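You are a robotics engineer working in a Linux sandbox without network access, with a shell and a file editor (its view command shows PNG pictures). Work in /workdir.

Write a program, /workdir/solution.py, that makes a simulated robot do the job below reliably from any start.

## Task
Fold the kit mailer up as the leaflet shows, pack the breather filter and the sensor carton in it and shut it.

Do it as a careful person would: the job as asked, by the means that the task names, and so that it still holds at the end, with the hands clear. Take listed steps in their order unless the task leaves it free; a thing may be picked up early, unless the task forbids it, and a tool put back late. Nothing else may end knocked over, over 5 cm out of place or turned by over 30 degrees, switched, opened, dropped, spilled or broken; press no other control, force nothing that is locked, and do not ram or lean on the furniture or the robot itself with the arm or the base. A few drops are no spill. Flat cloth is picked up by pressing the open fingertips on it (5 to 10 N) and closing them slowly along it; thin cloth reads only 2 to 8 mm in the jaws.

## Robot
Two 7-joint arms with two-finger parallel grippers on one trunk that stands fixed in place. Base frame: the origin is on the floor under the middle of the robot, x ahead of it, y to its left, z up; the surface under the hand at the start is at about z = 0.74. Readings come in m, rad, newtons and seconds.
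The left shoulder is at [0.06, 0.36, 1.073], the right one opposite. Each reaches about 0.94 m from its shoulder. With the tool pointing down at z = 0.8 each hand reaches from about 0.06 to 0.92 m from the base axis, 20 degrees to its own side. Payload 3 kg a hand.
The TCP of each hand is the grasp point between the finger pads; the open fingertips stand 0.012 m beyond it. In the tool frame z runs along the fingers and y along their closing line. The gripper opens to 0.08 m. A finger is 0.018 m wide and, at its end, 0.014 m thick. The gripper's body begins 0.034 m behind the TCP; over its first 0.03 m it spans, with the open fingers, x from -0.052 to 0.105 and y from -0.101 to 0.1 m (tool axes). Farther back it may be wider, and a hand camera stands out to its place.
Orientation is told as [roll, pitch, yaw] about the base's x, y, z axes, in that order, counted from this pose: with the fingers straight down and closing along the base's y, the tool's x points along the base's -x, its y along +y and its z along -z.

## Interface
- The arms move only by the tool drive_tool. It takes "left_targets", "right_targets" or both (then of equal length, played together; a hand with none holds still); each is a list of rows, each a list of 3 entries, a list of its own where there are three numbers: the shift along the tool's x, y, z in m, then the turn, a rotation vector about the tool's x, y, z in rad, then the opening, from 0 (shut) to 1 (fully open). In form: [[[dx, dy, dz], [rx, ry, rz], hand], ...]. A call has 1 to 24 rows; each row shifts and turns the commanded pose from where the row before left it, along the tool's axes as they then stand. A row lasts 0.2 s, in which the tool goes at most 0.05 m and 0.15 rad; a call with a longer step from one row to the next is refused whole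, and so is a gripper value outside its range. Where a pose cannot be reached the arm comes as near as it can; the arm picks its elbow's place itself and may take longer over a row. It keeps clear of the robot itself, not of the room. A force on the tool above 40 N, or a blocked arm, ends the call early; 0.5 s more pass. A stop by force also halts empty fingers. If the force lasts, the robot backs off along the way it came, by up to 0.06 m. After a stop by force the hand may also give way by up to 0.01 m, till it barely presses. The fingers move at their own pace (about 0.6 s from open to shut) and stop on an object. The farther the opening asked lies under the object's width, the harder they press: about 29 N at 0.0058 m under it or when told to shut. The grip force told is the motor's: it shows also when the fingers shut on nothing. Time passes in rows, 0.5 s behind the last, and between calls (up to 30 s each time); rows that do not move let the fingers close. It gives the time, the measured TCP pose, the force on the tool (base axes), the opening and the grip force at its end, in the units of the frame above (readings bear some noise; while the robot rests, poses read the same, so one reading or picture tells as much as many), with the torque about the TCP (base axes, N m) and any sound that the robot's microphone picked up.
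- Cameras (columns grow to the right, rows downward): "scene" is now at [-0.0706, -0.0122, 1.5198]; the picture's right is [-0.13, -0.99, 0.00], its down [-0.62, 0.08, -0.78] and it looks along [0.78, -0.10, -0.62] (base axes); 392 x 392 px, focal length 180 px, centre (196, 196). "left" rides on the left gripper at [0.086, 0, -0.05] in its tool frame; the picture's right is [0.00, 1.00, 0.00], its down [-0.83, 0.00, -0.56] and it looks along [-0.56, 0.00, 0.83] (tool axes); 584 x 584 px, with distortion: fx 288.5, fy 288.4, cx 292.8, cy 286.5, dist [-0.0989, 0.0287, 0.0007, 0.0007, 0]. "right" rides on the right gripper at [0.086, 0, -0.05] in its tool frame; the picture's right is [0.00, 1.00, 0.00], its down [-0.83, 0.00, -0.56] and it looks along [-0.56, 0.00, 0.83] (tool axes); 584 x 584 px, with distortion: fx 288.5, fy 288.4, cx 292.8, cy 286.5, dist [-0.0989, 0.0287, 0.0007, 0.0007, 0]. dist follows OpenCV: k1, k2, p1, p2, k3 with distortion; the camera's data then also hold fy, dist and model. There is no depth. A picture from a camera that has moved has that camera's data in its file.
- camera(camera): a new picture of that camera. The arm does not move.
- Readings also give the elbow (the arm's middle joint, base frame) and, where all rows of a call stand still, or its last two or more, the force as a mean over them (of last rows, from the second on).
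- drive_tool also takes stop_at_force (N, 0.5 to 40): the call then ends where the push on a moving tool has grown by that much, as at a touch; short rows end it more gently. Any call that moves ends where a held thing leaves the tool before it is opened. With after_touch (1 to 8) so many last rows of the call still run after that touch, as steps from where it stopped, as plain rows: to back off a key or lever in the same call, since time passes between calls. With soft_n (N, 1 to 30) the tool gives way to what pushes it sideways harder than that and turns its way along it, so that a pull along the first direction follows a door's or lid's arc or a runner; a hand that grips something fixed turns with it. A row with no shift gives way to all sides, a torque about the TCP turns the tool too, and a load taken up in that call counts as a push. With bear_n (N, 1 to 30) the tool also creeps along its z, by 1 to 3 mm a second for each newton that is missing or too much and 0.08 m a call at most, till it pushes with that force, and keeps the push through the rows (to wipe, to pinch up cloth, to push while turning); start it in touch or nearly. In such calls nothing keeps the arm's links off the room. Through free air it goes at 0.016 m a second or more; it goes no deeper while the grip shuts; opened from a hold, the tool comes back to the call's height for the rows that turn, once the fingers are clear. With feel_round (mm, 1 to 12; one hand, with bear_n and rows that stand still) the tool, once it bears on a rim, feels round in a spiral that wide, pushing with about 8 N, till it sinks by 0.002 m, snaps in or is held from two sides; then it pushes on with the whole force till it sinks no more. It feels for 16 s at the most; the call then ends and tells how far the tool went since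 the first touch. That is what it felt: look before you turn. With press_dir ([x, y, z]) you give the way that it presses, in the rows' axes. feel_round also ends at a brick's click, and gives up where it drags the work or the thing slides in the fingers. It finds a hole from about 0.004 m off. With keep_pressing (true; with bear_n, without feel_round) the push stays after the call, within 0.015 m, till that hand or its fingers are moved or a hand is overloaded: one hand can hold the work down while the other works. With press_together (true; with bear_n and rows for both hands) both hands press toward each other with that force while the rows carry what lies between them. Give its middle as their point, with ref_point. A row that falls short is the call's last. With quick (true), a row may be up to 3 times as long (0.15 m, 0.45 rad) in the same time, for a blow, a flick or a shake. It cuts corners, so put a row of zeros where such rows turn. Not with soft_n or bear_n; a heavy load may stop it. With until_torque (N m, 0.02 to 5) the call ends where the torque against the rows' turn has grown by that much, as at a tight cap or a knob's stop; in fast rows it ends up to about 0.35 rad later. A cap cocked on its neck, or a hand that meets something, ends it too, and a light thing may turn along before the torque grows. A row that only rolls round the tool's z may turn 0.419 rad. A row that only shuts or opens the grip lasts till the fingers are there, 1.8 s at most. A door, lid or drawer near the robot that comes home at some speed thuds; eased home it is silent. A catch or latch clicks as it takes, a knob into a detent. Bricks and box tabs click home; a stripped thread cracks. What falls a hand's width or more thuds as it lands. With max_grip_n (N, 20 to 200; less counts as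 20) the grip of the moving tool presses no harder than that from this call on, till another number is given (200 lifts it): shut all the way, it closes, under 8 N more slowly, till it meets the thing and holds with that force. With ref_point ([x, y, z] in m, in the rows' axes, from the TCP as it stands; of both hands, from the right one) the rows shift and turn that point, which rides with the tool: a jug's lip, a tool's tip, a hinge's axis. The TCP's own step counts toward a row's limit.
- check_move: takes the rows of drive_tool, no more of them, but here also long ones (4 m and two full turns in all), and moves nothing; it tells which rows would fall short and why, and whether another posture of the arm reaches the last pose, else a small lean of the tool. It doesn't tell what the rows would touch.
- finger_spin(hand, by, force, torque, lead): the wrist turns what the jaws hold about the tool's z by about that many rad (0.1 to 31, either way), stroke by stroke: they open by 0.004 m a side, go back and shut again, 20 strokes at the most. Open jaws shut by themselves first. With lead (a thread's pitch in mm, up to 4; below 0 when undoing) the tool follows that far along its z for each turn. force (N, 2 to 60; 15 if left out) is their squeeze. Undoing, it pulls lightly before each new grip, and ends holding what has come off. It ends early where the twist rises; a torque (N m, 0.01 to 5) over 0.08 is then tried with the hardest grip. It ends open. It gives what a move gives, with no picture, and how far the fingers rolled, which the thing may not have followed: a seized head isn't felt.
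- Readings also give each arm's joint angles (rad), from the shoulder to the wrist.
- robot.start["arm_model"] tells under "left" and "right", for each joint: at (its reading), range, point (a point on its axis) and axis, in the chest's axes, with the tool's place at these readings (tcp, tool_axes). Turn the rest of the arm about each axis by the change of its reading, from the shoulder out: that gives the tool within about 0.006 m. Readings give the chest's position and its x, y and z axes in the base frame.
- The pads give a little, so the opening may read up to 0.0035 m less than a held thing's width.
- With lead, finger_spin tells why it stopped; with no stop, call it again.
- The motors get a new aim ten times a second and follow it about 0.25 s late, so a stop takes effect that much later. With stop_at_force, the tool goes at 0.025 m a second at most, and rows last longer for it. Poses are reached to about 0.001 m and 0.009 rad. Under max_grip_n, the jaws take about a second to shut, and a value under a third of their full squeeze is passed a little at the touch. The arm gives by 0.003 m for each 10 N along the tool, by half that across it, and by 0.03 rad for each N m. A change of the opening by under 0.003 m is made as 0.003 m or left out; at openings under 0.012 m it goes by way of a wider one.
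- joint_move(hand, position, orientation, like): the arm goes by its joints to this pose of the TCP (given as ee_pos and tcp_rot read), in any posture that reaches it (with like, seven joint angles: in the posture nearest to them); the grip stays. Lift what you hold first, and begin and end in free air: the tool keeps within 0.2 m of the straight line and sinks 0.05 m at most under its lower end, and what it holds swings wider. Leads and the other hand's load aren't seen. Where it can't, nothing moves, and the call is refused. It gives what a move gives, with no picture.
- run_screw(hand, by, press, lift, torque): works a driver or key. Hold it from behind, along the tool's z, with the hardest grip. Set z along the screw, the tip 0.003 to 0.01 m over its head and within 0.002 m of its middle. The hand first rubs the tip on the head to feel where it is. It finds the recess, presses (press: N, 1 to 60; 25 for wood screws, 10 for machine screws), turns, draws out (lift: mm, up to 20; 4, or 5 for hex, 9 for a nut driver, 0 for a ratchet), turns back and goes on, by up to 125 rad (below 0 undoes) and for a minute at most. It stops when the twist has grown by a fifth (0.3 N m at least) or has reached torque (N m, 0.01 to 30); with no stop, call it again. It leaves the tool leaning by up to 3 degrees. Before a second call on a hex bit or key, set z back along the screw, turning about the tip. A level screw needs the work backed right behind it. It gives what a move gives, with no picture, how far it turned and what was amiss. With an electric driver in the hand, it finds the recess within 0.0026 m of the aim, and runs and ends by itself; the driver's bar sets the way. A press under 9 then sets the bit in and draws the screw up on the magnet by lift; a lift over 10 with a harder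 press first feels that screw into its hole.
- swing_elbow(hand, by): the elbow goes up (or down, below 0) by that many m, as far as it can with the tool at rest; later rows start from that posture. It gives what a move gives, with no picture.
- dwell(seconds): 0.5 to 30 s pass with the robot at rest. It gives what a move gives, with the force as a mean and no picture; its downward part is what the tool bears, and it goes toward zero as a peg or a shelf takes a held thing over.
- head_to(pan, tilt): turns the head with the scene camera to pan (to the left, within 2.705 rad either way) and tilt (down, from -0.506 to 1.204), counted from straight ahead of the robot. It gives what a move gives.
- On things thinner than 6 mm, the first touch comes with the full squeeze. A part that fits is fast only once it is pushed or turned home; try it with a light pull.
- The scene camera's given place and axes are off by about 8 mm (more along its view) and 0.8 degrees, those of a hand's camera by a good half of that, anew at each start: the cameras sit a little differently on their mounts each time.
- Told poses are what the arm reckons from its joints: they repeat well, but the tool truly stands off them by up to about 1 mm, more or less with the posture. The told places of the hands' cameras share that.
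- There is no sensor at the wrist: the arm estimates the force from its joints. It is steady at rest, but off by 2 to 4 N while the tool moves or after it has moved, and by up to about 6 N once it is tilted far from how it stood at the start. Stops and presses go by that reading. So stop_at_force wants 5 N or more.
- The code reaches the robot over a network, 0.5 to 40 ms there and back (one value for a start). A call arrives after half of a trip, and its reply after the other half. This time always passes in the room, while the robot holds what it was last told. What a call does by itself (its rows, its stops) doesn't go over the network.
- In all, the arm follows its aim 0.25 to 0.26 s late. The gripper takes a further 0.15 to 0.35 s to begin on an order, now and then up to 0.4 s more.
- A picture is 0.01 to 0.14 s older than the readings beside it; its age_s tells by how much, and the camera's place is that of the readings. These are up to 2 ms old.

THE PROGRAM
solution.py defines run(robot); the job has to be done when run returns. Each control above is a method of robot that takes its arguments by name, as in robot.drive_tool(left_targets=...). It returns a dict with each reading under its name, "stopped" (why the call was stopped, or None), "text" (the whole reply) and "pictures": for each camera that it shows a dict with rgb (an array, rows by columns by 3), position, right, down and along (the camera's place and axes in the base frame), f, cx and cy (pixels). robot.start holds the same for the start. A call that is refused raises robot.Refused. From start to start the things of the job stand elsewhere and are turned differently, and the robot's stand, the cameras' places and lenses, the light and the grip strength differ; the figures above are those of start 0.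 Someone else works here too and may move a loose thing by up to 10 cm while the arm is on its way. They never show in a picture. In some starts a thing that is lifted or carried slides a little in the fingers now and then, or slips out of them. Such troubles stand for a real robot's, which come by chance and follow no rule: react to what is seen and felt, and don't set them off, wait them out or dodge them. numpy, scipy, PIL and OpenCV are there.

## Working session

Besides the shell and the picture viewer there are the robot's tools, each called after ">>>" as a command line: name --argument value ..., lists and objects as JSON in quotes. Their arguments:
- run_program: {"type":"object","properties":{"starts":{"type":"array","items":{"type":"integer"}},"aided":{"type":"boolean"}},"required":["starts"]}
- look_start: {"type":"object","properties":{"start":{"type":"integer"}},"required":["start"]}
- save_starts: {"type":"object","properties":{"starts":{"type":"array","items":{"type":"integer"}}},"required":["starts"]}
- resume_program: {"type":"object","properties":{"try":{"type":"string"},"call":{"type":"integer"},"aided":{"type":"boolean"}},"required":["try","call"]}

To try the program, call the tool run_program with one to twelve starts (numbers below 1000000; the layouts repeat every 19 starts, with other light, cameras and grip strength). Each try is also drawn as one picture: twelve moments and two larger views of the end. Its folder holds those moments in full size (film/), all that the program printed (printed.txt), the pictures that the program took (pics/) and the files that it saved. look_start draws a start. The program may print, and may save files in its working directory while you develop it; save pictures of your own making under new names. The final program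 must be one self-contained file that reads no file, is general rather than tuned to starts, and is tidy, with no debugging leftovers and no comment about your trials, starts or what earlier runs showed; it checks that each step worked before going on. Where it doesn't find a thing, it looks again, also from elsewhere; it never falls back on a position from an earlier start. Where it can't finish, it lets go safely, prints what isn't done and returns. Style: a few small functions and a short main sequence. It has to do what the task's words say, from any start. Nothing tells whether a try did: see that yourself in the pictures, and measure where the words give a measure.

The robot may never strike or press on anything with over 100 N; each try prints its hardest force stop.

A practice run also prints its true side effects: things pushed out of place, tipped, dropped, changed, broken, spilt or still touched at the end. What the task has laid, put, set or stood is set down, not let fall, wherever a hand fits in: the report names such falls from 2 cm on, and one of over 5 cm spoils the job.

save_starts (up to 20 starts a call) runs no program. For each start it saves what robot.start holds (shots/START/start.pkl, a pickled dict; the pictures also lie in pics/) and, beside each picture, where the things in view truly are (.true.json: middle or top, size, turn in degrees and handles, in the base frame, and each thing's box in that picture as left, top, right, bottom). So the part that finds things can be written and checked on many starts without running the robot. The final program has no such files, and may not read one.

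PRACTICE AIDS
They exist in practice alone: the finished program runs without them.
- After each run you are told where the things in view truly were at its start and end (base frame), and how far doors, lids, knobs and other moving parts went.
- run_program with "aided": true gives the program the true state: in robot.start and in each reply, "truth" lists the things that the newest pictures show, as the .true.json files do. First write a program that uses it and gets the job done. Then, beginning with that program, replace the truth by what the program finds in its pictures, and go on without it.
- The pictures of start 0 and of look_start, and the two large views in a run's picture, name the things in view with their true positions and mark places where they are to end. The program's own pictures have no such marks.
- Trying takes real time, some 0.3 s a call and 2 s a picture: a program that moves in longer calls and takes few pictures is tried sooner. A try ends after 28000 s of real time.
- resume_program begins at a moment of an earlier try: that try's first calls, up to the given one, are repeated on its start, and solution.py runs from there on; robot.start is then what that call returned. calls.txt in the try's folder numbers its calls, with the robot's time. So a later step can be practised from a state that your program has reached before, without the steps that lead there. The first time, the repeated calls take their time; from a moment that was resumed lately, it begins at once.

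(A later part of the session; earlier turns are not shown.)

```bash
cd /workdir; cat src/a_geometry.py src/b_arms.py
```

```text
"""Fold the kit mailer, pack the filter and the carton in it and shut it.

Lengths are in mm and angles in degrees.  The steps are written in the mailer's own frame: its origin is
on the table under the middle of the floor panel, x leads toward the lid, y to the left and z up.
"""
import re

import cv2
import numpy as np
from scipy.optimize import least_squares
from scipy.spatial.transform import Rotation


class Failed(Exception):
    """A step did not work and could not be put right."""


# ---------------------------------------------------------------- geometry

def V(*numbers):
    return np.array(numbers, float)


def rot(axis, angle):
    return Rotation.from_euler(axis, angle, degrees=True).as_matrix()


def sin(angle):
    return np.sin(np.radians(angle))


def cos(angle):
    return np.cos(np.radians(angle))


def bearing(x, y):
    return np.degrees(np.arctan2(y, x))


def blend(at, stations, *rows):
    """Each row's value between its stations."""
    return [np.interp(at, stations, row) for row in rows]


TABLE = 740.0
UP = V(0, 0, 1)
HANDS = ('left', 'right')
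SIDE = {'left': 1, 'right': -1}
OTHER = {'left': 'right', 'right': 'left'}
DOWN = np.diag([-1.0, 1.0, -1.0])                           # fingers down, closing along y
ACROSS = {h: rot('z', -90 * SIDE[h]) @ DOWN for h in HANDS}  # fingers down, closing along x, camera outward
TIP = 12                                                    # the fingertips' reach beyond the TCP
FINGER = 14                                                 # a fingertip's thickness
CARD = 3
CREASE_X, EAR_Y, WALL_Y, WING_Y = 66.4, 105.0, 108.2, 97.0  # creases of the flat blank
LID_X, FLAP_X, END_X = 129.4, 259.0, 315.0


def blank_panels():
    """Each panel's parent, a point of its crease, the way it leads from there and its outline, lying flat."""
    def mirrored(*half):
        return list(half) + [(x, -y) for x, y in half[::-1]]

    panels = {
        'floor': (None, None, None, mirrored((-CREASE_X, WALL_Y), (CREASE_X, WALL_Y))),
        'front': ('floor', (-CREASE_X, 0), (-1, 0), mirrored((-CREASE_X, EAR_Y), (-LID_X, EAR_Y))),
        'back': ('floor', (CREASE_X, 0), (1, 0), mirrored((CREASE_X, EAR_Y), (LID_X, EAR_Y))),
        'lid': ('back', (LID_X, 0), (1, 0), mirrored((LID_X, WING_Y), (FLAP_X, WING_Y))),
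        'flap': ('lid', (FLAP_X, 0), (1, 0), mirrored((FLAP_X, 92), (296, 92), (310, 86), (END_X, 72))),
    }
    ear = [(68, EAR_Y), (68, 166), (111, 166), (125, 140), (127, EAR_Y)]
    for hand, s in SIDE.items():
        for name, parent, outline in (
                ('front ear', 'front', [(-x, y) for x, y in ear]),
                ('back ear', 'back', ear),
                ('outer', 'floor', [(-66, WALL_Y), (-66, 171.2), (66, 171.2), (66, WALL_Y)]),
                ('top', hand + ' outer', [(-66, 171.2), (-63, 178.2), (63, 178.2), (66, 171.2)]),
                ('inner', hand + ' top', [(-63, 178.2), (-60.5, 238), (60.5, 238), (63, 178.2)]),
                ('wing', 'lid', [(131, WING_Y), (137, 115), (157, 134), (185, 150), (233, 150), (251, WING_Y)])):
            panels[f'{hand} {name}'] = (parent, (0, s * outline[0][1]), (0, s), [(x, s * y) for x, y in outline])
    return panels


PANELS = blank_panels()


def folded(panel, points, angles):
    """Where points of a panel, given on the flat blank, are when the creases stand at these angles."""
    points = np.array(points, float)
    while panel != 'floor':
        parent, crease, way, _ = PANELS[panel]
        if angles.get(panel):
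            centre = V(*crease, CARD / 2)
            turn = Rotation.from_rotvec(V(way[1], -way[0], 0) * np.radians(angles[panel]))
            points = (points - centre) @ turn.as_matrix().T + centre
        panel = parent
    return points


def to_base(place, points):
    """From the frame of a mailer at place (x, y, turn) to the robot's base frame."""
    return np.asarray(points, float) @ rot('z', place[2]).T + V(place[0], place[1], TABLE)


def from_base(place, points):
    return (np.asarray(points, float) - V(place[0], place[1], TABLE)) @ rot('z', place[2])


def pose(point, axes, opening=None, at=(0, 0, TIP)):
    """The hand's pose with its own point `at` on `point`; with no opening given the fingers stay."""
    return V(*point) - axes @ V(*at), axes, opening


def shifted(old, by):
    return old[0] + V(*by), old[1], old[2]


def raised_to(height, old):
    """The pose lifted, if need be, till fingers, body and camera are that high above the table."""
    point, axes, opening = old
    parts = (((0, 0, 3), (9, opening / 2 + FINGER, 9)), ((0, 0, -20), (10, opening / 2 + 26, 14)),
             ((0, 0, -73), (22, 102, 39)), ((90, 0, -68), (17, 13, 17)))
    lowest = point[2] + min(axes[2] @ centre - np.abs(axes[2]) @ size for centre, size in parts)
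    return shifted(old, UP * max(0, height - lowest))


def arc(crease, way, radius, angle):
    """A point of a panel that has swung up from the table by that angle."""
    return V(*crease, CARD / 2) + radius * (V(*way, 0) * cos(angle) + UP * sin(angle))


# ---------------------------------------------------------------- arms

ELBOW_OUT = [-1.74, 0.85, 1.73, 2.41, -0.95, 1.15, -0.98]  # a posture that keeps the forearm off the lid


class Arms:
    """Moves the hands through poses given in the mailer's frame."""

    def __init__(self, robot):
        self.robot = robot
        self.reading = dict(robot.start)
        self.place = V(0, 0, 0)
        self.clicks = 0
        self.aim = {h: (*self.measured(h), min(self.width(h), 80)) for h in HANDS}

    def call(self, control, **arguments):
        reply = getattr(self.robot, control)(**arguments)
        self.reading.update(reply)
        self.clicks += sum(line.count('click') for line in reply['text'].splitlines() if line.startswith('heard'))
        return reply

    def measured(self, hand):
        axes = Rotation.from_euler('xyz', self.reading[hand + '_tcp_rot']).as_matrix() @ DOWN
        return V(*self.reading[hand + '_ee_pos']) * 1e3, axes

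    def width(self, hand):
        return self.reading[hand + '_gripper_width'] * 1e3

    def force(self, hand):
        return V(*self.reading[hand + '_wrist_force']) @ rot('z', self.place[2])

    def pose(self, hand):
        point, axes, opening = self.aim[hand]
        return from_base(self.place, point), rot('z', -self.place[2]) @ axes, opening

    def height(self, hand):
        """How high the fingertips really are above the table."""
        point, axes = self.measured(hand)
        return point[2] + TIP * axes[2, 2] - TABLE

    def settle(self, hand):
        """Count on from where the hand really is."""
        self.aim[hand] = (*self.measured(hand), self.aim[hand][2])

    def plan(self, paths, step, turn):
        """Rows for each hand, and for each row the number of the pose that it leads to."""
        rows, leads_to = {h: [] for h in paths}, []
        for number, poses in enumerate(zip(*paths.values())):
            legs = {}
            for hand, (point, axes, opening) in zip(paths, poses):
                start, start_axes, held = self.aim[hand]
                self.aim[hand] = (point, axes, held if opening is None else opening)
                legs[hand] = (start_axes, point - start, Rotation.from_matrix(start_axes.T @ axes).as_rotvec())
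            count = max(1, *(int(np.ceil(max(np.linalg.norm(shift) / step, np.degrees(np.linalg.norm(spin)) / turn) - 1e-6))
                             for _, shift, spin in legs.values()))
            for hand, (axes, shift, spin) in legs.items():
                for k in range(count):
                    now = axes @ Rotation.from_rotvec(spin * k / count).as_matrix()
                    rows[hand].append([(shift @ now / count / 1e3).tolist(), (spin / count).tolist(), self.aim[hand][2] / 80])
            leads_to += [number] * count
        return rows, leads_to

    def drive(self, paths, step, turn, **options):
        """Returns None, or the number of the pose on the way to which the robot stopped."""
        rows, leads_to = self.plan(paths, step, turn)
        for first in range(0, len(leads_to), 24):
            reply = self.call('drive_tool', **{h + '_targets': rows[h][first:first + 24] for h in paths}, **options)
            if reply['stopped']:
                row = re.search(r'in row (\d+)', reply['text'])
                return leads_to[min(first + (int(row[1]) - 1 if row else 0), len(leads_to) - 1)]
        return None

    def in_base(self, path):
        return [(to_base(self.place, point), rot('z', self.place[2]) @ axes, opening)
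                for point, axes, opening in (path if isinstance(path, list) else [path])]

    def move_both(self, paths, step=40, turn=7.5):
        """Lead the hands through their poses, at most `step` mm and `turn` degrees a row; go on after a stop."""
        paths = {hand: self.in_base(path) for hand, path in paths.items()}
        for _ in range(3):
            count = len(next(iter(paths.values())))
            stopped_at = self.drive(paths, step, turn)
            if stopped_at is None:
                if all(np.linalg.norm(self.measured(h)[0] - self.aim[h][0]) < 18 for h in paths):
                    return
                break
            paths = {h: paths[h][stopped_at:] if h in paths else [self.aim[h]] * (count - stopped_at) for h in HANDS}
            for hand in HANDS:
                self.settle(hand)
        raise Failed('a hand did not get to its place')

    def move(self, hand, path, step=40, turn=7.5):
        self.move_both({hand: path}, step, turn)

    def attempt(self, hand, path, step=40, **options):
        """Like move, but a stop (a touch, or a thing that slips out) ends it; tells whether it went through."""
        if self.drive({hand: self.in_base(path)}, step, 7.5, **options) is None:
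            return True
        self.settle(hand)
        return False

    def nudge(self, hand, by, step=15):
        self.move(hand, shifted(self.pose(hand), by), step)

    def grip(self, hand, opening, **options):
        self.attempt(hand, (*self.pose(hand)[:2], opening), **options)

    def pinch(self, hand, layers=1):
        """Shut the jaws and make sure that so many layers of card lie between them."""
        self.grip(hand, 0)
        if abs(self.width(hand) - layers * CARD) > 1.8:
            raise Failed('the jaws missed the card')

    def wait(self, seconds):
        self.call('dwell', seconds=seconds)

    def home(self, *hands):
        """Out to the side, with the elbow swung outward."""
        points = {hand: V(520, 400 * SIDE[hand], TABLE + 260) for hand in hands}
        self.drive({hand: [(points[hand], self.aim[hand][1], None)] for hand in hands}, 45, 8)
        for hand in hands:
            self.call('joint_move', hand=hand, position=(points[hand] / 1e3).tolist(), like=ELBOW_OUT,
                      orientation=Rotation.from_matrix(ACROSS[hand] @ DOWN.T).as_euler('xyz').tolist())
            self.settle(hand)
```

```bash
cd /workdir; cat src/c_eyes.py
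```

```text
# ---------------------------------------------------------------- pictures

class View:
    """A picture, its camera, and its pixels sorted by colour."""

    def __init__(self, camera, picture):
        self.camera = camera
        self.position = V(*picture['position']) * 1e3
        self.axes = np.array([picture['right'], picture['down'], picture['along']]).T
        self.focal = V(picture['f'], picture.get('fy', picture['f']))
        self.centre = V(picture['cx'], picture['cy']) - 0.5
        lens = np.vstack([np.c_[np.diag(self.focal), self.centre], UP])
        straight = cv2.undistort(picture['rgb'].astype('f4'), lens, V(*picture.get('dist', np.zeros(5))))
        smooth = cv2.GaussianBlur(straight, (0, 0), 0.6)
        self.redness = smooth[..., 0] - smooth[..., 1]
        red, green, blue = np.log(smooth + 6).transpose(2, 0, 1)
        self.warmth = red - green
        self.blueness = blue - green - np.median((blue - green)[self.warmth <= np.percentile(self.warmth, 15)])
        self.card = np.float32((self.warmth - self.blueness > 0.15) & (self.warmth > -0.05))
        self.table = np.float32((self.warmth < -0.08) & (self.blueness < 0.16))
        self.blue = np.float32((self.blueness > 0.18) & (self.blueness - self.warmth > 0.4))

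    def project(self, points, mount):
        """Pixels of points in the base frame; mount says how the camera sits off its told place and axes."""
        local = ((points - self.position) @ self.axes - mount[:3]) @ Rotation.from_rotvec(np.radians(mount[3:])).as_matrix()
        return np.clip(local[..., :2] / np.maximum(local[..., 2:], 1), -3, 3) * self.focal + self.centre


def sample(image, pixels):
    pixels = pixels.astype('f4')
    return cv2.remap(image, pixels[..., 0], pixels[..., 1], cv2.INTER_LINEAR)


def rim(outline):
    """Points along a panel's outline on both its faces, and the outline's direction at each."""
    points, ways = [], []
    for a, b in zip(np.array(outline, float), np.roll(outline, -1, 0)):
        length = np.linalg.norm(b - a)
        count = max(1, round(length / 7))
        points += [a + (b - a) * (k + 0.5) / count for k in range(count)]
        ways += [V(*(b - a) / length, 0)] * count
    return np.array([[(x, y, z) for x, y in points] for z in (0, CARD)]), np.array(ways)


RIMS = {name: rim(panel[3]) for name, panel in PANELS.items()}
CORNERS = {name: np.array([(x, y, z) for x, y in panel[3] for z in (0, CARD)]) for name, panel in PANELS.items()}
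PLACE = ('x', 'y', 'turn')
ITEMS = {'filter': (40, (48, 40)), 'carton': (28, (45, 28))}  # height; width as it stands, and fallen over


class Mailer(dict):
    """What is known of the mailer: its place, the angles of its creases, and how the cameras sit."""

    def __missing__(self, key):
        return 0

    def place(self):
        return V(*(self[key] for key in PLACE))

    def holds(self, spots):
        """Whether these x and y of the base frame lie over the floor panel."""
        return (np.abs((spots - self.place()[:2]) @ rot('z', self['turn'])[:2, :2]) < (CREASE_X - 4, WALL_Y - 10)).all(-1)

    def mount(self, camera):
        return V(*(self[camera, k] for k in range(6)))

    def pixels(self, view, panel, points):
        return view.project(to_base(self.place(), folded(panel, points, self)), self.mount(view.camera))

    def silhouette(self, view, zoom=1):
        mask = np.zeros([zoom * size for size in view.card.shape], np.uint8)
        for panel in PANELS:
            corners = self.pixels(view, panel, CORNERS[panel]) * zoom
            cv2.fillConvexPoly(mask, cv2.convexHull((corners * 16).round().astype('i4')), 1, shift=4)
        return mask

    def edges(self, view, reach):
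        """The outline's points that stand against the table, each with the pixel where the card ends."""
        mask, found = self.silhouette(view, 5), []
        offsets = np.arange(-reach - 3, reach + 3.1, 0.5)
        for panel, (faces, ways) in RIMS.items():
            pixels = self.pixels(view, panel, faces)
            normals = (self.pixels(view, panel, faces[0] + ways) - pixels[0]) @ [[0, 1], [-1, 0]]
            normals /= np.linalg.norm(normals, axis=1, keepdims=True) + 1e-9
            normals *= np.sign(((pixels.mean(0) - pixels.mean((0, 1))) * normals).sum(1))[:, None]
            outer = (pixels * normals).sum(2).argmax(0), np.arange(len(ways))
            lines = pixels[outer][:, None] + offsets[:, None] * normals[:, None]
            drop = -np.diff(sample(view.redness, lines))
            ends = (sample(view.card, lines)[:, :-11] > 0.5) & (sample(view.table, lines)[:, 11:] > 0.5)
            score = drop[:, 5:-5] * ends
            best = score.argmax(1) + 5
            free = ~sample(mask, 5 * lines[:, offsets > 0]).any(1)
            for k in np.flatnonzero(free & (score.max(1) > 1)):
                near = slice(best[k] - 3, best[k] + 4)
                offset = np.average(offsets[near] + 0.25, weights=np.maximum(drop[k, near], 0))
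                found.append((panel, faces[outer][k], normals[k], pixels[outer][k] + offset * normals[k]))
        groups = {panel: [edge[1:] for edge in found if edge[0] == panel] for panel in PANELS}
        return [(view, panel, *map(np.array, zip(*group))) for panel, group in groups.items() if group]

    def fit(self, views, spreads, reaches=(14, 7, 4, 3)):
        """Refine the figures named in spreads on the outline; returns how many of its points then agree."""
        keys, prior = list(spreads), V(*(self[key] for key in spreads))

        def misfit(values):
            self.update(zip(keys, values))
            gaps = [((self.pixels(view, panel, points) - seen) * normals).sum(1)
                    for view, panel, points, normals, seen in edges]
            return np.concatenate(gaps + [(values - prior) / V(*spreads.values())])

        values = prior
        for reach in reaches:
            edges = [edge for view in views for edge in self.edges(view, reach if view.camera != 'scene' else max(2, reach // 3))]
            values = least_squares(misfit, values + 1e-3, loss='cauchy', f_scale=reach / 5, x_scale=V(*spreads.values()), max_nfev=12).x
            gaps = misfit(values)[:-len(keys)]
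        return int((np.abs(gaps) < 1).sum())

    def overlap(self, views):
        """How much card, less table, the silhouette covers."""
        return sum(int(view.card[mask].sum()) - int(view.table[mask].sum())
                   for view in views for mask in [self.silhouette(view) > 0])

    def scan(self, views, key, span):
        """Change one figure, by up to span either way, if that plainly suits the pictures better."""
        now = self[key]
        changes = [by for by in np.linspace(-span, span, 13) if key in PLACE or by >= 0 or now + by > -20]
        self[key] = now + max(changes, key=lambda by: Mailer({**self, key: now + by}).overlap(views) - 60 * abs(by / span) ** 0.5)

    def locate(self, views, creases, expected):
        """Fit the place and these creases from several first guesses; returns how well the best fit agrees."""
        guesses = [Mailer({**self, **expected})]
        for start, spans in ((expected, (12,)), (expected, (30, 10)), (expected, (90, 30, 10)), ({}, (30, 10))):
            guesses.append(Mailer({**self, **start}))
            for span in spans:
                for key in (*creases, *PLACE):
                    guesses[-1].scan(views, key, span / 3 if key == 'turn' else span)
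        spreads = {'x': 15, 'y': 15, 'turn': 5, **dict.fromkeys(creases, 8)}
        scores = [guess.fit(views, spreads, (14, 7, 4, 3) if guess is guesses[0] else (6, 4, 3)) for guess in guesses]
        best = np.argmax([score + guess.overlap(views) / 10 for score, guess in zip(scores, guesses)])
        self.update(guesses[best])
        return scores[best]

    def from_above(self, view, colour, height, grid):
        """A colour class of the picture, laid on the plane at that height; grid holds x and y in the base frame."""
        return sample(colour, view.project(np.dstack([*grid, np.full(grid[0].shape, TABLE + height)]), self.mount(view.camera)))


def find_blank(mailer, view):
    """Lay the flat blank's shape, turned all ways, over the card that the scene camera sees."""
    cell = 4
    grid = np.mgrid[-150:1250:cell, -750:750:cell]
    card = mailer.from_above(view, view.card, CARD, grid)
    best = (-np.inf,)
    for turn in range(-120, 240, 3):
        shape = np.zeros((171, 171), np.uint8)
        for panel in PANELS:
            outline = (CORNERS[panel] @ rot('z', turn).T)[::2, 1::-1] / cell + 85
            cv2.fillPoly(shape, [(outline * 16).astype('i4')], 1, shift=4)
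        margin = cv2.dilate(shape, np.ones((11, 11))) - shape
        _, score, _, (column, row) = cv2.minMaxLoc(cv2.matchTemplate(card, (shape - 1.0 * margin).astype('f4'), cv2.TM_CCORR))
        best = max(best, (score / shape.sum(), *grid[:, row + 85, column + 85], turn))
    mailer.update(zip(PLACE, best[1:]))
    return best[0] > 0.6


def near_edge(mailer, views):
    """The x of the table's near edge: where, coming from the robot, the green begins."""
    grid = np.mgrid[100:520:1, -400:400:10]
    green = sum(mailer.from_above(view, view.table, 0, grid).mean(1) for view in views)
    return 100 + 20 + np.correlate(green, np.repeat([-1, 1], 20)).argmax()


def find_items(mailer, view):
    """The blue things in a hand camera's picture, by name: x, y, the turn of the long side, and the width."""
    grid = np.mgrid[240:1000:1.5, -580:580:1.5]
    in_tray = mailer.holds(np.dstack(grid)) & (mailer['left inner'] > 80)
    found = {}
    for name, (height, widths) in ITEMS.items():
        blueness = mailer.from_above(view, view.blueness, height, grid)
        blue = (mailer.from_above(view, view.blue, height, grid) > 0.5) | (in_tray & (blueness > 0.08))
        if name == 'filter':
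            blue &= blueness > 0.42
        elif found:
            blue &= np.linalg.norm(np.dstack(grid) - found['filter'][:2], axis=2) > 48
        blue = cv2.morphologyEx(blue.astype('u1'), cv2.MORPH_OPEN, np.ones((2, 2)))
        count, blobs = cv2.connectedComponents(cv2.dilate(blue, np.ones((27, 27))))
        for cells in sorted(((blobs == k) & (blue > 0) for k in range(1, count)), key=np.sum):
            (x, y), (a, b), turn = cv2.minAreaRect(grid[:, cells].T.astype('f4'))
            length, width, turn = (a, b, turn) if a > b else (b, a, turn + 90)
            if 22 < width < 75 and 40 < length < 115 and (np.percentile(blueness[cells], 90) > 0.45) == (name == 'filter'):
                upright_filter = name == 'filter' and cells.sum() * 1.5 ** 2 > 1400
                width = widths[0] if upright_filter else min(widths, key=lambda known: abs(known - width))
                found[name] = V(x, y, 0 if upright_filter else turn, width)
    return found
```

```bash
cd /workdir; cat src/d_job.py src/f_main.py
```

```text
# ---------------------------------------------------------------- looking

BASE = V(0, 0, 0)


class Job:
    """The arms and all that has been seen."""

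    def __init__(self, robot):
        self.arms = Arms(robot)
        self.mailer = Mailer()
        self.items = {}
        self.edge = None
        self.holder = None

    def view(self, camera):
        return View(camera, self.arms.call('camera', camera=camera)['pictures'][camera])

    def views_from(self, poses):
        """Bring these hands to rest at their poses and take their pictures."""
        self.arms.move_both({hand: [there, there] for hand, there in poses.items()})
        return [self.view(hand) for hand in poses]

    def look(self, *creases, low=False, **expected):
        """Measure the mailer's place and these creases with the free hands; later poses count from that place."""
        mailer, arms = self.mailer, self.arms
        hands = [hand for hand in HANDS if hand != self.holder]
        aside, height, lean = (290, 130, 20) if low else (190, 380, 0)
        for x in (30, -40, 100):
            arms.place = V(*mailer.place()[:2], np.clip(mailer['turn'], -20, 20))
            views = self.views_from({h: pose((x, aside * SIDE[h], height), rot('x', -lean * SIDE[h]) @ ACROSS[h], 80) for h in hands})
            seen = Mailer(mailer)
            if seen.locate(views + [self.view('scene')], [*creases, *expected], expected) > 100:
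                mailer.update(seen)
                arms.place = mailer.place()
                return views
        raise Failed('the mailer cannot be made out')

    def expect(self, least, **angles):
        """Look at creases that should now stand at these angles, and fail if one stands under `least`."""
        self.look(**angles)
        for crease in least:
            if self.mailer[crease] < least[crease]:
                raise Failed(f'the {crease} crease stands at {self.mailer[crease]:.0f} degrees')

    def look_at_item(self, name):
        """Find an item from straight above, searching the table if it is not where it was; returns the hand."""
        arms = self.arms
        arms.place = BASE
        spots = [(x, y) for y in (250, -250, 450, -450) for x in (650, 400)]
        if name in self.items:
            spots = [self.items[name][:2]] + sorted(spots, key=lambda spot: np.linalg.norm(spot - self.items[name][:2]))
        for _ in range(10):
            if not spots:
                break
            x, y = spots.pop(0)
            hand = 'left' if y > 0 else 'right'
            if abs(arms.pose(OTHER[hand])[0][1] - y) < 300:
                arms.home(OTHER[hand])
            point = within_reach(hand, V(x, y - 86 * SIDE[hand], 290))
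            view, = self.views_from({hand: pose(point, ACROSS[hand], 80)})
            seen = find_items(self.mailer, view).get(name)
            if seen is not None:
                self.items[name] = seen
                if np.linalg.norm(seen[:2] - (x, y)) < 35:
                    return hand
                spots.insert(0, seen[:2])
        raise Failed(f'the {name} cannot be found')


def from_shoulder(hand, point):
    return V(point[0] - 60, point[1] - 360 * SIDE[hand], 0)


def within_reach(hand, point):
    way = from_shoulder(hand, point)
    return point - way * max(0, 1 - 700 / np.linalg.norm(way))


def survey(job):
    """Find the blank, the table's edge and the items, and true up the cameras on the blank's outline."""
    arms, mailer = job.arms, job.mailer
    for pan, tilt in ((0, 0.85), (0.25, 0.7), (-0.25, 0.7), (0, 1.0)):
        arms.home(*HANDS)
        arms.call('head_to', pan=pan, tilt=tilt)
        scene = job.view('scene')
        mailer.clear()
        if not find_blank(mailer, scene):
            continue
        x, y, _ = to_base(mailer.place(), (60, 0, 0))
        views = job.views_from({h: pose((x - 80, y + 160 * SIDE[h], 350), DOWN) for h in HANDS})
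        views += job.views_from({h: pose((x + 20, y + 230 * SIDE[h], 350), ACROSS[h]) for h in HANDS})
        spreads = {'x': 20, 'y': 20, 'turn': 5}
        mailer.fit(views + [scene], spreads, (24, 12))
        for camera in HANDS + ('scene',):
            spreads.update({(camera, k): 6 if k < 3 else 0.6 for k in range(6)})
        mailer.fit(views + [scene], spreads)
        if all(Mailer(mailer).fit([view], {'x': 0.1}, (3,)) > 60 for view in views + [scene]):
            job.edge = near_edge(mailer, views[2:])
            for view in views:
                job.items.update(find_items(mailer, view))
            return
    raise Failed('the blank cannot be made out')


# ---------------------------------------------------------------- carrying the items

GRIP_HEIGHT = 17.5


def holds(arms, hand, width):
    return arms.reading[hand + '_gripper_force'] > 3 and abs(arms.width(hand) - width) < 5


def pick_up(job, name, hand):
    """Grip an item lightly by its sides; returns the hand's axes that will hold it square to the robot."""
    arms, s = job.arms, SIDE[hand]
    x, y, turn, width = job.items[name]
    level = rot('z', s * ((s * turn + 130) % 180 - 130))
    way = from_shoulder(hand, (x, y))
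    lean = rot('y', -np.clip((np.linalg.norm(way) - 720) / 5, 0, 18) * np.sign(way @ level[:, 0]))
    axes = level @ lean @ DOWN
    view, = job.views_from({hand: pose((x, y, 95), axes, 80)})
    seen = find_items(job.mailer, view).get(name)
    if seen is None or np.linalg.norm(seen[:2] - (x, y)) > 20:
        raise Failed(f'the {name} has been moved')
    grip = pose((x, y, GRIP_HEIGHT + CARD * job.mailer.holds(V(x, y))), axes, width + 26)
    if not arms.attempt(hand, grip, 10, stop_at_force=10):
        raise Failed(f'the fingers met something at the {name}')
    arms.grip(hand, width - 3, max_grip_n=20)
    if not holds(arms, hand, width):
        raise Failed(f'the fingers missed the {name}')
    return lean @ DOWN


def set_down(job, name, hand, way, down):
    """Carry the held item along the way, lower it to its pose and let go of it."""
    arms, width = job.arms, job.items[name][3]
    arrived = arms.attempt(hand, way + [shifted(down, 9 * UP)], 25) and arms.attempt(hand, down, 1.5)
    job.items[name][:2] = arms.measured(hand)[0][:2]
    held = holds(arms, hand, width)
    if held and not arrived:
        arms.attempt(hand, shifted(arms.pose(hand), (GRIP_HEIGHT - arms.height(hand)) * UP), 5, stop_at_force=6)
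    arms.grip(hand, width + 14, max_grip_n=200)
    arms.nudge(hand, (120 - arms.height(hand)) * UP, 30)
    if not (arrived and held):
        raise Failed(f'the {name} did not get to its place')


def stand_aside(job, name):
    """Stand an item out of the way of the blank and the hands, carrying it low."""
    hand = job.look_at_item(name)
    axes = pick_up(job, name, hand)
    spot = V(590, 430 * SIDE[hand])
    if any(np.linalg.norm(seen[:2] - spot) < 130 for other, seen in job.items.items() if other != name):
        spot = V(460, 480 * SIDE[hand])
    down = pose((*spot, GRIP_HEIGHT), axes)
    set_down(job, name, hand, [shifted(job.arms.pose(hand), 14 * UP), shifted(down, 14 * UP)], down)
    job.arms.nudge(hand, 150 * UP, 40)


def pack(job, name):
    """Set an item on the mailer's floor, the filter to the left and the carton to the right."""
    def in_place(seen):
        return seen is not None and np.linalg.norm(from_base(mailer.place(), (*seen[:2], TABLE)) - (0, y, 0)) < 25

    arms, mailer = job.arms, job.mailer
    hand, y = job.look_at_item(name), {'filter': 44, 'carton': -42}[name]
    if in_place(job.items[name]):
        return
    axes = pick_up(job, name, hand)
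    arms.place = mailer.place()
    start = arms.pose(hand)
    way = [shifted(start, 75 * UP)]
    if abs(start[0][1]) > 290:
        beside = pose((-10, 290 * SIDE[hand], GRIP_HEIGHT + 14), axes)
        way = [shifted(start, 14 * UP), beside, pose((-10, 200 * SIDE[hand], 98), axes)]
    way += [pose((-10, y, 98), axes), pose((0, y, 88), axes)]
    set_down(job, name, hand, way, pose((0, y, GRIP_HEIGHT + CARD), axes))
    arms.move(hand, pose((-40, 290 * SIDE[hand], 150), DOWN))
    if not any(in_place(find_items(mailer, view).get(name)) for view in job.look('lid')):
        raise Failed(f'the {name} is not seen in the mailer')


# ---------------------------------------------------------------- the job

STEPS = (
    ('find the blank', survey),
    ('stand the carton aside', stand_aside, 'carton'),
    ('stand the filter aside', stand_aside, 'filter'),
    ('raise the front wall', raise_front),
    ('lay the blank square', lay_square),
    ('raise the back wall', raise_back),
    ('fold the left ears', fold_ears, 'left'),
    ('fold the right ears', fold_ears, 'right'),
    ('lock the right side wall', lock_side, 'right', 2),
    ('lock the left side wall', lock_side, 'left', 4),
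    ('let go of the tray', put_down),
    ('pack the carton', pack, 'carton'),
    ('pack the filter', pack, 'filter'),
    ('fold the wings and the flap', fold_lid_edges),
    ('shut the lid', shut_lid),
)


def withdraw(job):
    """Let go of everything and take both hands out of the way."""
    arms = job.arms
    job.holder = None
    for hand in HANDS:
        arms.settle(hand)
        if arms.reading[hand + '_gripper_force'] > 3:
            arms.grip(hand, min(80, arms.width(hand) + 20), max_grip_n=200)
        if arms.height(hand) < 270:
            start = arms.pose(hand)
            back = shifted(start, -70 * start[1][:, 2])
            arms.attempt(hand, [back, shifted(back, (0, 30 * SIDE[hand], max(0, 280 - back[0][2])))], 25)
    arms.home(*HANDS)


def perform(job, name, step, *arguments):
    """Do a step, starting it afresh when it fails; tells whether it is done."""
    for attempt in range(4):
        try:
            if attempt and job.edge:
                job.look(*(crease for crease in PANELS if crease in job.mailer))
            step(job, *arguments)
            return True
        except (Failed, job.arms.robot.Refused) as trouble:
            print(f'{name}: {trouble}')
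            withdraw(job)
    return False


def run(robot):
    job = Job(robot)
    for number, step in enumerate(STEPS):
        if not perform(job, *step):
            print('Not done:', ', '.join(name for name, *_ in STEPS[number:]))
            return
    withdraw(job)
    print('The mailer is folded, packed and shut.')
```

```bash
cd /workdir; cat src/e_folding.py
```

```text
# ---------------------------------------------------------------- the front and back walls

def hold_down(arms, hand, point, lean, force):
    """Bring the open fingertips, leaning outward, down on the mailer till they bear on it with that force."""
    s = np.sign(point[1])
    axes = rot('x', -lean * s) @ rot('z', -90 * s) @ DOWN
    arms.move(hand, [pose(point + (0, aside * s, height), axes, 80) for aside, height in ((60, 145), (30, 75), (0, 18))])
    arms.nudge(hand, -15 * UP, 5)
    free = arms.force(hand)
    arms.nudge(hand, -4.5 * UP, 0.5)
    for _ in range(3):
        arms.nudge(hand, np.clip((arms.force(hand) - free - force * UP) * 0.34, -5, 5), 3)


def far_edge(crease, way, radius, axes):
    """Poses for the side of the shut fingertips at a panel's far edge: `gap` off it, and `depth` below it."""
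    def at(angle, gap, depth):
        point = arc(crease, way, radius, angle) + gap * V(*way, 0) - (depth + CARD / 2) * UP
        return pose(point, axes, 0, (*(-np.round(way @ axes[:2, :2]) * (9, FINGER)), TIP))

    return at


def prise_up(arms, hand, edge):
    """Press the fingertip on a flat panel's far edge, just over the table, and lift it till it stays a little open."""
    arms.move(hand, [edge(0, 7, -height) for height in (80, 15, 4.5)])
    before = arms.height(hand)
    arms.move(hand, edge(0, 7, 1.2), 0.4)
    hover = 4.5 - (before - arms.height(hand)) + 0.7
    arms.move(hand, [edge(0, 7, -hover), edge(0, -7, -hover)], 1.2)
    arms.move(hand, edge(0, -7, -4.5), 1.5)
    arms.move(hand, [edge(angle, -7, 1.5) for angle in np.linspace(4, 40, 19)])
    arms.move(hand, [edge(28, -4, 1.5), edge(20, -2, 1.5), edge(18, 14, -20)], 15)


def against(point, normal, axes):
    """The shut fingertips against the face of card whose middle plane has this point and this normal."""
    return pose(point + normal * (CARD / 2 + np.abs(normal @ axes[:, :2]) @ (9, FINGER)), axes, 0)


def raise_front(job):
    """Stand the front wall up, bending it far over so that it stays up."""
    def on_face(angle):
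        lean, aside = blend(angle, (90, 120), (8, 22), (0, 20))
        point = arc(crease, (-1, 0), 49, angle) - CARD / 2 * V(sin(angle), 0, cos(angle))
        return pose(point + (4, aside * s, 0), rot('x', -lean * s) @ upright, 0, (0, s * FINGER, TIP))

    arms, mailer = job.arms, job.mailer
    job.look('front')
    s = 1 if sin(mailer['turn']) > 0 else -1
    hand = 'right' if sin(mailer['turn']) > s * cos(mailer['turn']) else 'left'
    crease, upright = (-CREASE_X, -85 * s), rot('z', -90 * s) @ DOWN
    edge = far_edge(crease, (-1, 0), LID_X - CREASE_X, rot('y', 2) @ rot('x', -5 * s) @ upright)
    arms.home(*HANDS)
    hold_down(arms, OTHER[hand], V(50, -152 * s, CARD + 4.2), 28, 26)
    job.holder = OTHER[hand]
    if mailer['front'] < 9:
        arms.move(hand, pose((-150, 60 * s, 200), upright, 0))
        prise_up(arms, hand, edge)
        arms.nudge(hand, (0, 80 * s, 150), 30)
        job.expect({'front': 9}, front=17)
    rest = min(mailer['front'], 80)
    depth = min(12, rest - 3.5)
    arms.move(hand, [pose((-150, 60 * s, 200), upright, 0), edge(rest, 12, -60), edge(rest, 9, -10)])
    arms.move(hand, [edge(rest, 7, depth), edge(rest, -4, depth)], 3)
    arms.move(hand, [edge(a, -4, np.interp(a, (45, 70), (depth, 13))) for a in np.arange(rest + 4, 88, 4)], 5)
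    arms.move(hand, [on_face(a) for a in (*range(95, 151, 5), 153, 156)], 5)
    arms.wait(6)
    arms.move(hand, [on_face(a) for a in range(150, 90, -10)], 8)
    arms.nudge(hand, (-30, 0, 5), 8)
    arms.nudge(hand, (-20, 80 * s, 90), 30)
    arms.nudge(job.holder, 120 * UP, 30)
    job.holder = None
    arms.home(*HANDS)
    job.expect({'front': 65}, front=85)


def pull_back_up(arms, mailer):
    """Prise the lid up a little, take its flap between the jaws and swing the back wall up by it."""
    def scooping(angle, gap=0):
        lean, opening = blend(angle, (12, 34), (18, 25), (60, 24))
        point = arc((LID_X - 3, -20), (1, 0), END_X - LID_X, angle) + (gap, 0, 0)
        return pose(point, rot('y', lean) @ ACROSS['left'], opening, (0, opening / 2, TIP - 16))

    def pinching(back):
        lid, flap = blend(back, (5, 20, 110), (25, 25, 22), (35, 25, -22))
        point = folded('flap', (END_X - 8, -20, CARD / 2), {'back': back, 'lid': lid, 'flap': flap}) - (3, 0, 0)
        return pose(point, rot('y', 90 - back - lid - flap) @ ACROSS['left'], at=(0, 0, 0))

    rest = mailer['back'] + mailer['lid']
    if rest < 8:
        prise_up(arms, 'left', far_edge((LID_X, -50), (1, 0), END_X - LID_X, rot('y', -4) @ rot('x', -3) @ ACROSS['left']))
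        rest = 10
    arms.move('left', [shifted(scooping(rest, 12), 50 * UP), scooping(rest, 12)], 15)
    arms.move('left', [scooping(a, -2) for a in np.linspace(rest, 34, 14)], 5)
    arms.pinch('left')
    arms.move('left', [pinching(a) for a in (*range(10, 111, 5), *range(100, 59, -10))], 20)
    arms.grip('left', 30)
    arms.nudge('left', 60 * UP, 30)


def raise_back(job):
    """Stand the back wall up with the lid on it, bending it far over so that it stays up."""
    def on_face(angle, reach):
        axes = rot('y', np.interp(angle, (45, 100), (12, 30))) @ DOWN
        return against(arc((CREASE_X, -20), (1, 0), reach, angle), V(sin(angle), 0, -cos(angle)), axes)

    arms, mailer = job.arms, job.mailer
    arms.home(*HANDS)
    hold_down(arms, 'right', V(0, -192, CARD + 2.3), 15, 24)
    arms.move('left', pose((250, 40, 280), ACROSS['left'], 0))
    if mailer['back'] < 40:
        pull_back_up(arms, mailer)
    arms.move('left', [on_face(65, 300), on_face(47, 275), on_face(43, 222)])
    arms.move('left', [on_face(a, 215) for a in range(50, 121, 5)], 22)
    arms.move('left', [on_face(120, 180), on_face(121, 150), on_face(122, 120), on_face(124, 90), on_face(126, 64)], 20)
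    arms.move('left', [on_face(a, 49) for a in range(130, 151, 5)], 5)
    arms.move('left', on_face(166, 49), 1)
    arms.wait(2)
    arms.move('left', [on_face(a, 52) for a in (145, 135, 125)], 10)
    arms.move('left', [on_face(122, 120), *(on_face(a, 235) for a in range(120, 74, -10)), on_face(72, 300)], 30)
    arms.home('left')
    arms.nudge('right', 110 * UP)
    arms.home('right')
    mailer.update({f'{hand} {end} ear': -10 for hand in HANDS for end in ('front', 'back')})
    job.expect({'back': 75}, back=90, lid=16, front=80, flap=0)


# ---------------------------------------------------------------- holding the mailer

def take_hold(job, hand, way, grip):
    """Pinch upright card and bear down on it; then the other hand lets go."""
    arms = job.arms
    arms.move(hand, way)
    arms.move(hand, (*grip[:2], 20), 3)
    arms.pinch(hand)
    arms.nudge(hand, -7 * UP, 1.5)
    if job.holder:
        let_go(job)
    job.holder = hand


def aside(arms, hand):
    """The hand's pose moved up and out to its own side, not too near its shoulder."""
    point, axes, opening = arms.pose(hand)
    x, y, z = to_base(arms.place, point)
    return from_base(arms.place, (max(x + 20, 430), y + 130 * SIDE[hand], z + 40)), axes, opening


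def let_go(job):
    arms, hand = job.arms, job.holder
    arms.nudge(hand, 7 * UP, 2)
    arms.grip(hand, 34)
    job.holder = None
    arms.nudge(hand, 60 * UP)
    arms.attempt(hand, aside(arms, hand))
    arms.home(hand)


def pinch_front(job, hand, s):
    """Hold the mailer by that half of its front wall."""
    if job.holder != hand:
        axes = rot('x', -15 * s) @ rot('z', -90 * s) @ DOWN
        way = [pose(point, axes, 60) for point in ((-76, 145 * s, 150), (-76, 60 * s, 100), (-76, 60 * s, 43))]
        take_hold(job, hand, way, pose((-CREASE_X, 60 * s, 43), axes))
        job.mailer['front'] = 90


def slide_to(job, goal):
    """Slide the held mailer to that place."""
    arms, hand, start = job.arms, job.holder, job.mailer.place()
    arms.nudge(hand, 9 * UP, 2)
    point, axes, _ = arms.pose(hand)
    arms.move(hand, [(from_base(start, to_base(place, point)), rot('z', place[2] - start[2]) @ axes, None)
                     for place in np.linspace(start, goal, 7)], 14, 3.5)
    job.mailer.update(zip(PLACE, goal))
    arms.place = goal
    arms.nudge(hand, -9 * UP, 1.5)


def lay_square(job):
    """Bring the blank square to the robot, and so near that the lid's far edge is in reach."""
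    x = np.clip(430, job.edge + 76, job.edge + 105)
    goal = V(x, np.interp(x, (350, 446), (20, 90)), 0)
    hand = 'right' if job.mailer['turn'] > 0 else 'left'
    pinch_front(job, hand, SIDE[hand] if abs(job.mailer['turn']) < 150 else -SIDE[hand])
    slide_to(job, goal)
    put_down(job)
    if (np.abs(job.mailer.place() - goal) > (12, 25, 6)).any():
        raise Failed('the blank did not get to its place')


def hold_front(job, hand):
    """Hold the mailer by its front wall, and bring it to where both hands work well."""
    if job.holder != hand:
        pinch_front(job, hand, SIDE[hand])
        goal = V(min(520, job.edge + 255), 15, 0)
        if (np.abs(job.mailer.place() - goal) > (20, 20, 5)).any():
            slide_to(job, goal)
        job.look('back', 'lid')


def hold_flap(job, hand):
    """Hold the mailer by the flap of its upright lid."""
    s = SIDE[hand]
    axes = rot('x', -18 * s) @ ACROSS[hand]
    if job.holder != hand:
        point = folded('flap', (FLAP_X + 22, 60 * s, CARD / 2), job.mailer)
        way = [pose(point + by, axes, 70) for by in ((-30, 170 * s, 70), (0, 25 * s, 70), (0, 0, 0))]
        job.mailer.update(lid=90 - job.mailer['back'], flap=0)
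        take_hold(job, hand, way, pose(folded('flap', (FLAP_X + 22, 60 * s, CARD / 2), job.mailer), axes))


# ---------------------------------------------------------------- ears and wings

SWING_ANGLES = (-10, 25, 45, 65, 90, 130, 160)
EAR_RADIUS, EAR_HEIGHT = (48, 48, 46, 44, 44, 44, 44), (22, 26, 26, 26, 29, 34, 34)
SWINGS = {  # at those angles: the crease's x and y; the fingertips' radius and height; the hand's turn and leans
    'front ear': ([-CREASE_X] * 7, [EAR_Y] * 7, EAR_RADIUS, EAR_HEIGHT, [90] * 7, [15] * 7, [0] * 7),
    'back ear': ([CREASE_X] * 7, [EAR_Y] * 7, EAR_RADIUS, EAR_HEIGHT,
                 (0, 0, 45, 90, 90, 90, 90), (30, 30, 30, 20, 15, 8, 8), (0, 0, 12, 22, 22, 15, 15)),
    'wing': ((68.5, 68.5, 68.5, 68.5, 69, 72, 73), [WING_Y] * 7, (40, 40, 40, 40, 38, 34, 32), [150] * 7,
             (0, 0, 30, 70, 90, 90, 90), (20, 20, 20, 20, 15, 10, 10), (0, 0, 5, 15, 24, 30, 32)),
}


def pushing(hand, part, angle):
    """The shut fingertips on the outer face of an upright ear or wing that stands at this angle."""
    s = SIDE[hand]
    x, y, radius, height, turn, outward, backward = blend(angle, SWING_ANGLES, *SWINGS[part])
    along, normal = V(-np.sign(x) * sin(angle), s * cos(angle), 0), V(np.sign(x) * cos(angle), s * sin(angle), 0)
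    axes = rot('x', -s * outward) @ rot('y', -backward) @ rot('z', s * turn) @ ACROSS[hand]
    return against(V(x, s * y, height) + radius * along, normal, axes)


def stand_by(arms, hand, axes):
    arms.move(hand, pose((-30, 270 * SIDE[hand], 140), axes, 0))


def fold_ears(job, hand):
    """Swing this side's ears in, bending them far over so that they stay square."""
    arms = job.arms
    hold_front(job, OTHER[hand])
    for part in ('front ear', 'back ear'):
        if job.mailer[f'{hand} {part}'] < 70:
            start = shifted(pushing(hand, part, -30), (25 if part == 'back ear' else -8, 0, 0))
            stand_by(arms, hand, start[1])
            arms.move(hand, [shifted(start, (0, 50 * SIDE[hand], 75)), start])
            arms.move(hand, [pushing(hand, part, a) for a in np.arange(-30, 167, 7)], 9)
            arms.wait(1)
            arms.move(hand, [pushing(hand, part, a) for a in np.linspace(166, 70, 6)], 15)
            arms.nudge(hand, 50 * UP)
            job.mailer[f'{hand} {part}'] = 90
    stand_by(arms, hand, DOWN)
    ears = [f'{hand} front ear', f'{hand} back ear']
    job.expect(dict.fromkeys(ears, 70), back=80, lid=job.mailer['lid'], **dict.fromkeys(ears, 90))


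def fold_wing(job, hand):
    """Swing a wing of the lid in, bending it far over so that it stays square."""
    arms, s, wing = job.arms, SIDE[hand], f'{hand} wing'
    hold_flap(job, OTHER[hand])
    start = pushing(hand, 'wing', -25)
    arms.move(hand, [shifted(start, (-40, 130 * s, 30)), shifted(start, (0, 60 * s, 20)), start])
    arms.move(hand, [pushing(hand, 'wing', a) for a in range(-17, 152, 7)], 9)
    arms.wait(15)
    arms.move(hand, [pushing(hand, 'wing', a) for a in np.linspace(145, 70, 9)], 12)
    arms.nudge(hand, (-20, 120 * s, 40), 40)
    job.mailer[wing] = 93


# ---------------------------------------------------------------- the side walls

def true_up_back(job, hand):
    """Pinch a folded back ear, pull the back wall upright by it, and lean the hand to bend the lid back."""
    def at(angle, lean, opening=0, lift=0):
        point = arc((CREASE_X, EAR_Y * SIDE[hand]), (1, 0), 32, angle) + 45 * V(-sin(angle), 0, cos(angle))
        return pose(point + lift * UP, rot('y', lean) @ DOWN, opening)

    arms, now = job.arms, job.mailer['back']
    way = [at(now, -8, 44, lift) for lift in (75, 45, 0)]
    arms.move(hand, [shifted(way[0], (-30, 40 * SIDE[hand], 0))] + way[1:], 25)
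    arms.pinch(hand)
    arms.move(hand, at(90, -4), 3, 3)
    if job.mailer['lid'] > 3:
        arms.attempt(hand, [at(90, lean, 0, -3) for lean in range(0, 23, 2)])
    arms.move(hand, [at(90, 8, 0, -3), at(90, -6, 0, -7)], 3, 3)
    arms.wait(1)
    arms.move(hand, at(90, -6, 0, -2), 3)
    arms.grip(hand, 30)
    arms.nudge(hand, (-20, 0, 70))
    stand_by(arms, hand, DOWN)
    job.expect({}, back=88, lid=1)


def roll_side(arms, hand, x):
    """Catch a side wall's edge while the other hand lifts the mailer, swing it up and roll it over the ears."""
    def catching(angle, gap):
        lean, depth = blend(angle, (8, 24, 45, 80), (0, 18, 30, 18), (10, 14, 12, 11))
        return raised_to(2.5, far_edge(crease, (0, s), 132.8, rot('x', -lean * s) @ DOWN)(angle, gap, depth))

    def on_inner(outer, top, inner, lean, opening):
        angles = {f'{hand} outer': outer, f'{hand} top': top, f'{hand} inner': inner}
        point = folded(f'{hand} inner', (x, 222.2 * s, 0), angles)
        return pose(point, rot('x', -lean * s) @ DOWN, opening, (0, -s * (opening / 2 + FINGER), TIP))

    def inner_pad(y, height, opening):
        return pose((x, s * y, height), DOWN, opening, (0, -s * opening / 2, TIP))

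    s = SIDE[hand]
    crease = (x, s * WALL_Y)
    holding = arms.pose(OTHER[hand])
    arms.move(hand, [shifted(catching(0, 12), 60 * UP), shifted(catching(0, 12), 12 * UP)])
    arms.move_both({hand: catching(0, 12), OTHER[hand]: shifted(holding, 23 * UP)}, 3)
    arms.move(hand, catching(0, -4), 2)
    arms.move_both({hand: catching(7, -5), OTHER[hand]: holding}, 3)
    arms.move(hand, [catching(a, -6) for a in range(12, 81, 4)], 10)
    arms.move(hand, [on_inner(78, 17, 15, 10, 0), on_inner(86, 19, 17, 0, 0)], 8)
    arms.move(hand, on_inner(86, 19, 17, 0, 56), 5)
    arms.move(hand, [on_inner(91, a, a, 0, 56) for a in (24, 30, 35, 40, 44.5)], 8)
    arms.move(hand, [inner_pad(68, 55, 56), inner_pad(66, 30, 56)], 6)
    arms.move(hand, [inner_pad(111 - opening, 26, opening) for opening in (48, 40, 32, 24, 16)], 1.5)


def seat_tabs(arms, hand, x, clicks):
    """Squeeze the rolled wall flat, rock the hand to work its tabs down till they click, and press on its top."""
    def at(height, opening, lean=0, twist=0):
        axes = rot('x', lean * s) @ rot('y', twist) @ DOWN
        return pose((x, 104.7 * s, height + 9), axes, opening, (0, 0, TIP - 9))

    s = SIDE[hand]
    for twist in (0, 0, 3, -3, 3, -3, 0, 4, -4):
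        arms.move(hand, [at(25, 0, -3), at(29, 0, -3)], 0.6)
        if abs(arms.width(hand) - 3 * CARD) < 2:
            arms.move(hand, [at(25, 0, 0, twist), at(23, 0, 8)], 1, 1.5)
            arms.grip(hand, 16)
        if arms.clicks >= clicks:
            arms.move(hand, [at(25, 26), at(10, 26)], 1)
            arms.move(hand, at(24, 40), 3)
            arms.nudge(hand, 70 * UP)
            return
    raise Failed(f'the {hand} tabs do not click')


def lock_side(job, hand, clicks):
    """Raise, roll and lock a side wall; so many tabs have then clicked in all."""
    arms, mailer = job.arms, job.mailer
    hold_front(job, OTHER[hand])
    stand_by(arms, hand, DOWN)
    for _ in range(3):
        if mailer['back'] < 83 or mailer['back'] + mailer['lid'] > 94:
            true_up_back(job, hand)
    roll_side(arms, hand, -35)
    seat_tabs(arms, hand, -35, clicks)
    stand_by(arms, hand, DOWN)
    mailer.update({'back': 90, f'{hand} outer': 90, f'{hand} top': 90, f'{hand} inner': 90})
    job.look('lid')


def put_down(job):
    """Let go of the mailer and look at it with both hands."""
    if job.holder:
        let_go(job)
    job.arms.home(*HANDS)
    job.look('lid')


# ---------------------------------------------------------------- the lid

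def crease_flap(job):
    """Pinch the flap and bend it forward by turning the hand."""
    def at(lid, flap, press):
        angles = {'back': 90, 'lid': lid, 'flap': flap}
        point = folded('flap', (FLAP_X + 22, 60, CARD / 2), angles) - press * V(-sin(lid), 0, cos(lid))
        return pose(point, rot('y', -lid - flap) @ rot('x', -18) @ ACROSS['left'])

    arms = job.arms
    hold_flap(job, 'left')
    arms.move('left', [at(lid, 0, 8) for lid in (0, -5, -10, -15)], 10, 4.5)
    arms.move('left', [at(-15, flap, 8) for flap in range(10, 81, 10)], 10, 5)
    arms.move('left', [at(*stop) for stop in ((-15, 65, 8), (-15, 42, 8), (-10, 42, 8), (-4, 42, 8), (-4, 42, 0))], 10, 5)
    arms.grip('left', 30)
    job.holder = None
    arms.nudge('left', -50 * arms.pose('left')[1][:, 2], 25)
    arms.move('left', pose((-40, 230, 280), ACROSS['left']))


def fold_lid_edges(job):
    """Fold the lid's wings in, and then its flap."""
    wings = {f'{hand} wing': 93 for hand in HANDS}
    for hand, wing in zip(HANDS, wings):
        if job.mailer[wing] < 89:
            fold_wing(job, hand)
    crease_flap(job)
    job.expect({'flap': 25, **dict.fromkeys(wings, 87.5)}, lid=-6, flap=42, **wings)


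def straddling(lid, flap, on_flap, on_lid, gap=0):
    """One fingertip on the flap and one on the lid, each that far from the crease between them."""
    angles = {'back': 90, 'lid': lid, 'flap': flap}
    front, rear = folded('flap', (FLAP_X + on_flap, 0, 0), angles), folded('lid', (FLAP_X - on_lid, 0, -gap), angles)
    lean = bearing(rear[0] - front[0], front[2] - rear[2])
    return pose((front + rear) / 2, rot('y', lean) @ ACROSS['left'], np.linalg.norm(rear - front))


def shut_lid(job):
    """Fold the flap under, swing the lid down with it, let the flap in behind the front wall and press home."""
    def on_flap_tip(flap):
        point = folded('flap', (END_X, 0, 0), {'back': 90, 'lid': lid, 'flap': flap})
        return pose(point, rot('y', -lid) @ ACROSS['left'], 54, (0, -37, TIP))

    def on_lid(angle, lean, opening, lift=0):
        point = folded('lid', (FLAP_X - 58, 0, 0), {'back': 90, 'lid': angle}) + lift * UP
        return pose(point, rot('y', lean) @ ACROSS['left'], opening, (0, opening / 2, TIP))

    arms, mailer = job.arms, job.mailer
    lid, flap = mailer['back'] + mailer['lid'] - 90, mailer['flap']
    arms.move('left', [shifted(on_flap_tip(flap), height * UP) for height in (50, 10)])
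    arms.move('left', [on_flap_tip(a) for a in np.linspace(flap, 90, 6)], 4)
    folding = ((100, 46, 12, 3), (110, 45, 22, 1.5), (120, 43, 33), (128, 42, 42))
    arms.move('left', [straddling(lid, *stop) for stop in folding], 4, 4.5)
    arms.move('left', [straddling(a, 128, 42, 42) for a in np.linspace(lid, 68, 17)[1:]], 8, 3.5)
    letting_in = ((69, 120, 36, 45), (71, 112, 29, 49), (73, 104, 21, 54), (74, 92, 12, 58))
    arms.move('left', [straddling(*stop) for stop in letting_in] + [on_lid(74, 10, 72), on_lid(74, 18, 72)], 4, 3.5)
    arms.move('left', [on_lid(78, 14, 60), on_lid(84, 8, 52), on_lid(90, 0, 48)], 3, 3.5)
    arms.move('left', on_lid(90, 0, 48, -6), 1)
    arms.move('left', on_lid(90, 0, 48, 15), 3)
    arms.nudge('left', 100 * UP)
    arms.move_both({hand: pose((0, 290 * SIDE[hand], 200), ACROSS[hand]) for hand in HANDS})
    mailer['flap'] = 90
    job.expect({'lid': 86}, lid=90, low=True)
```

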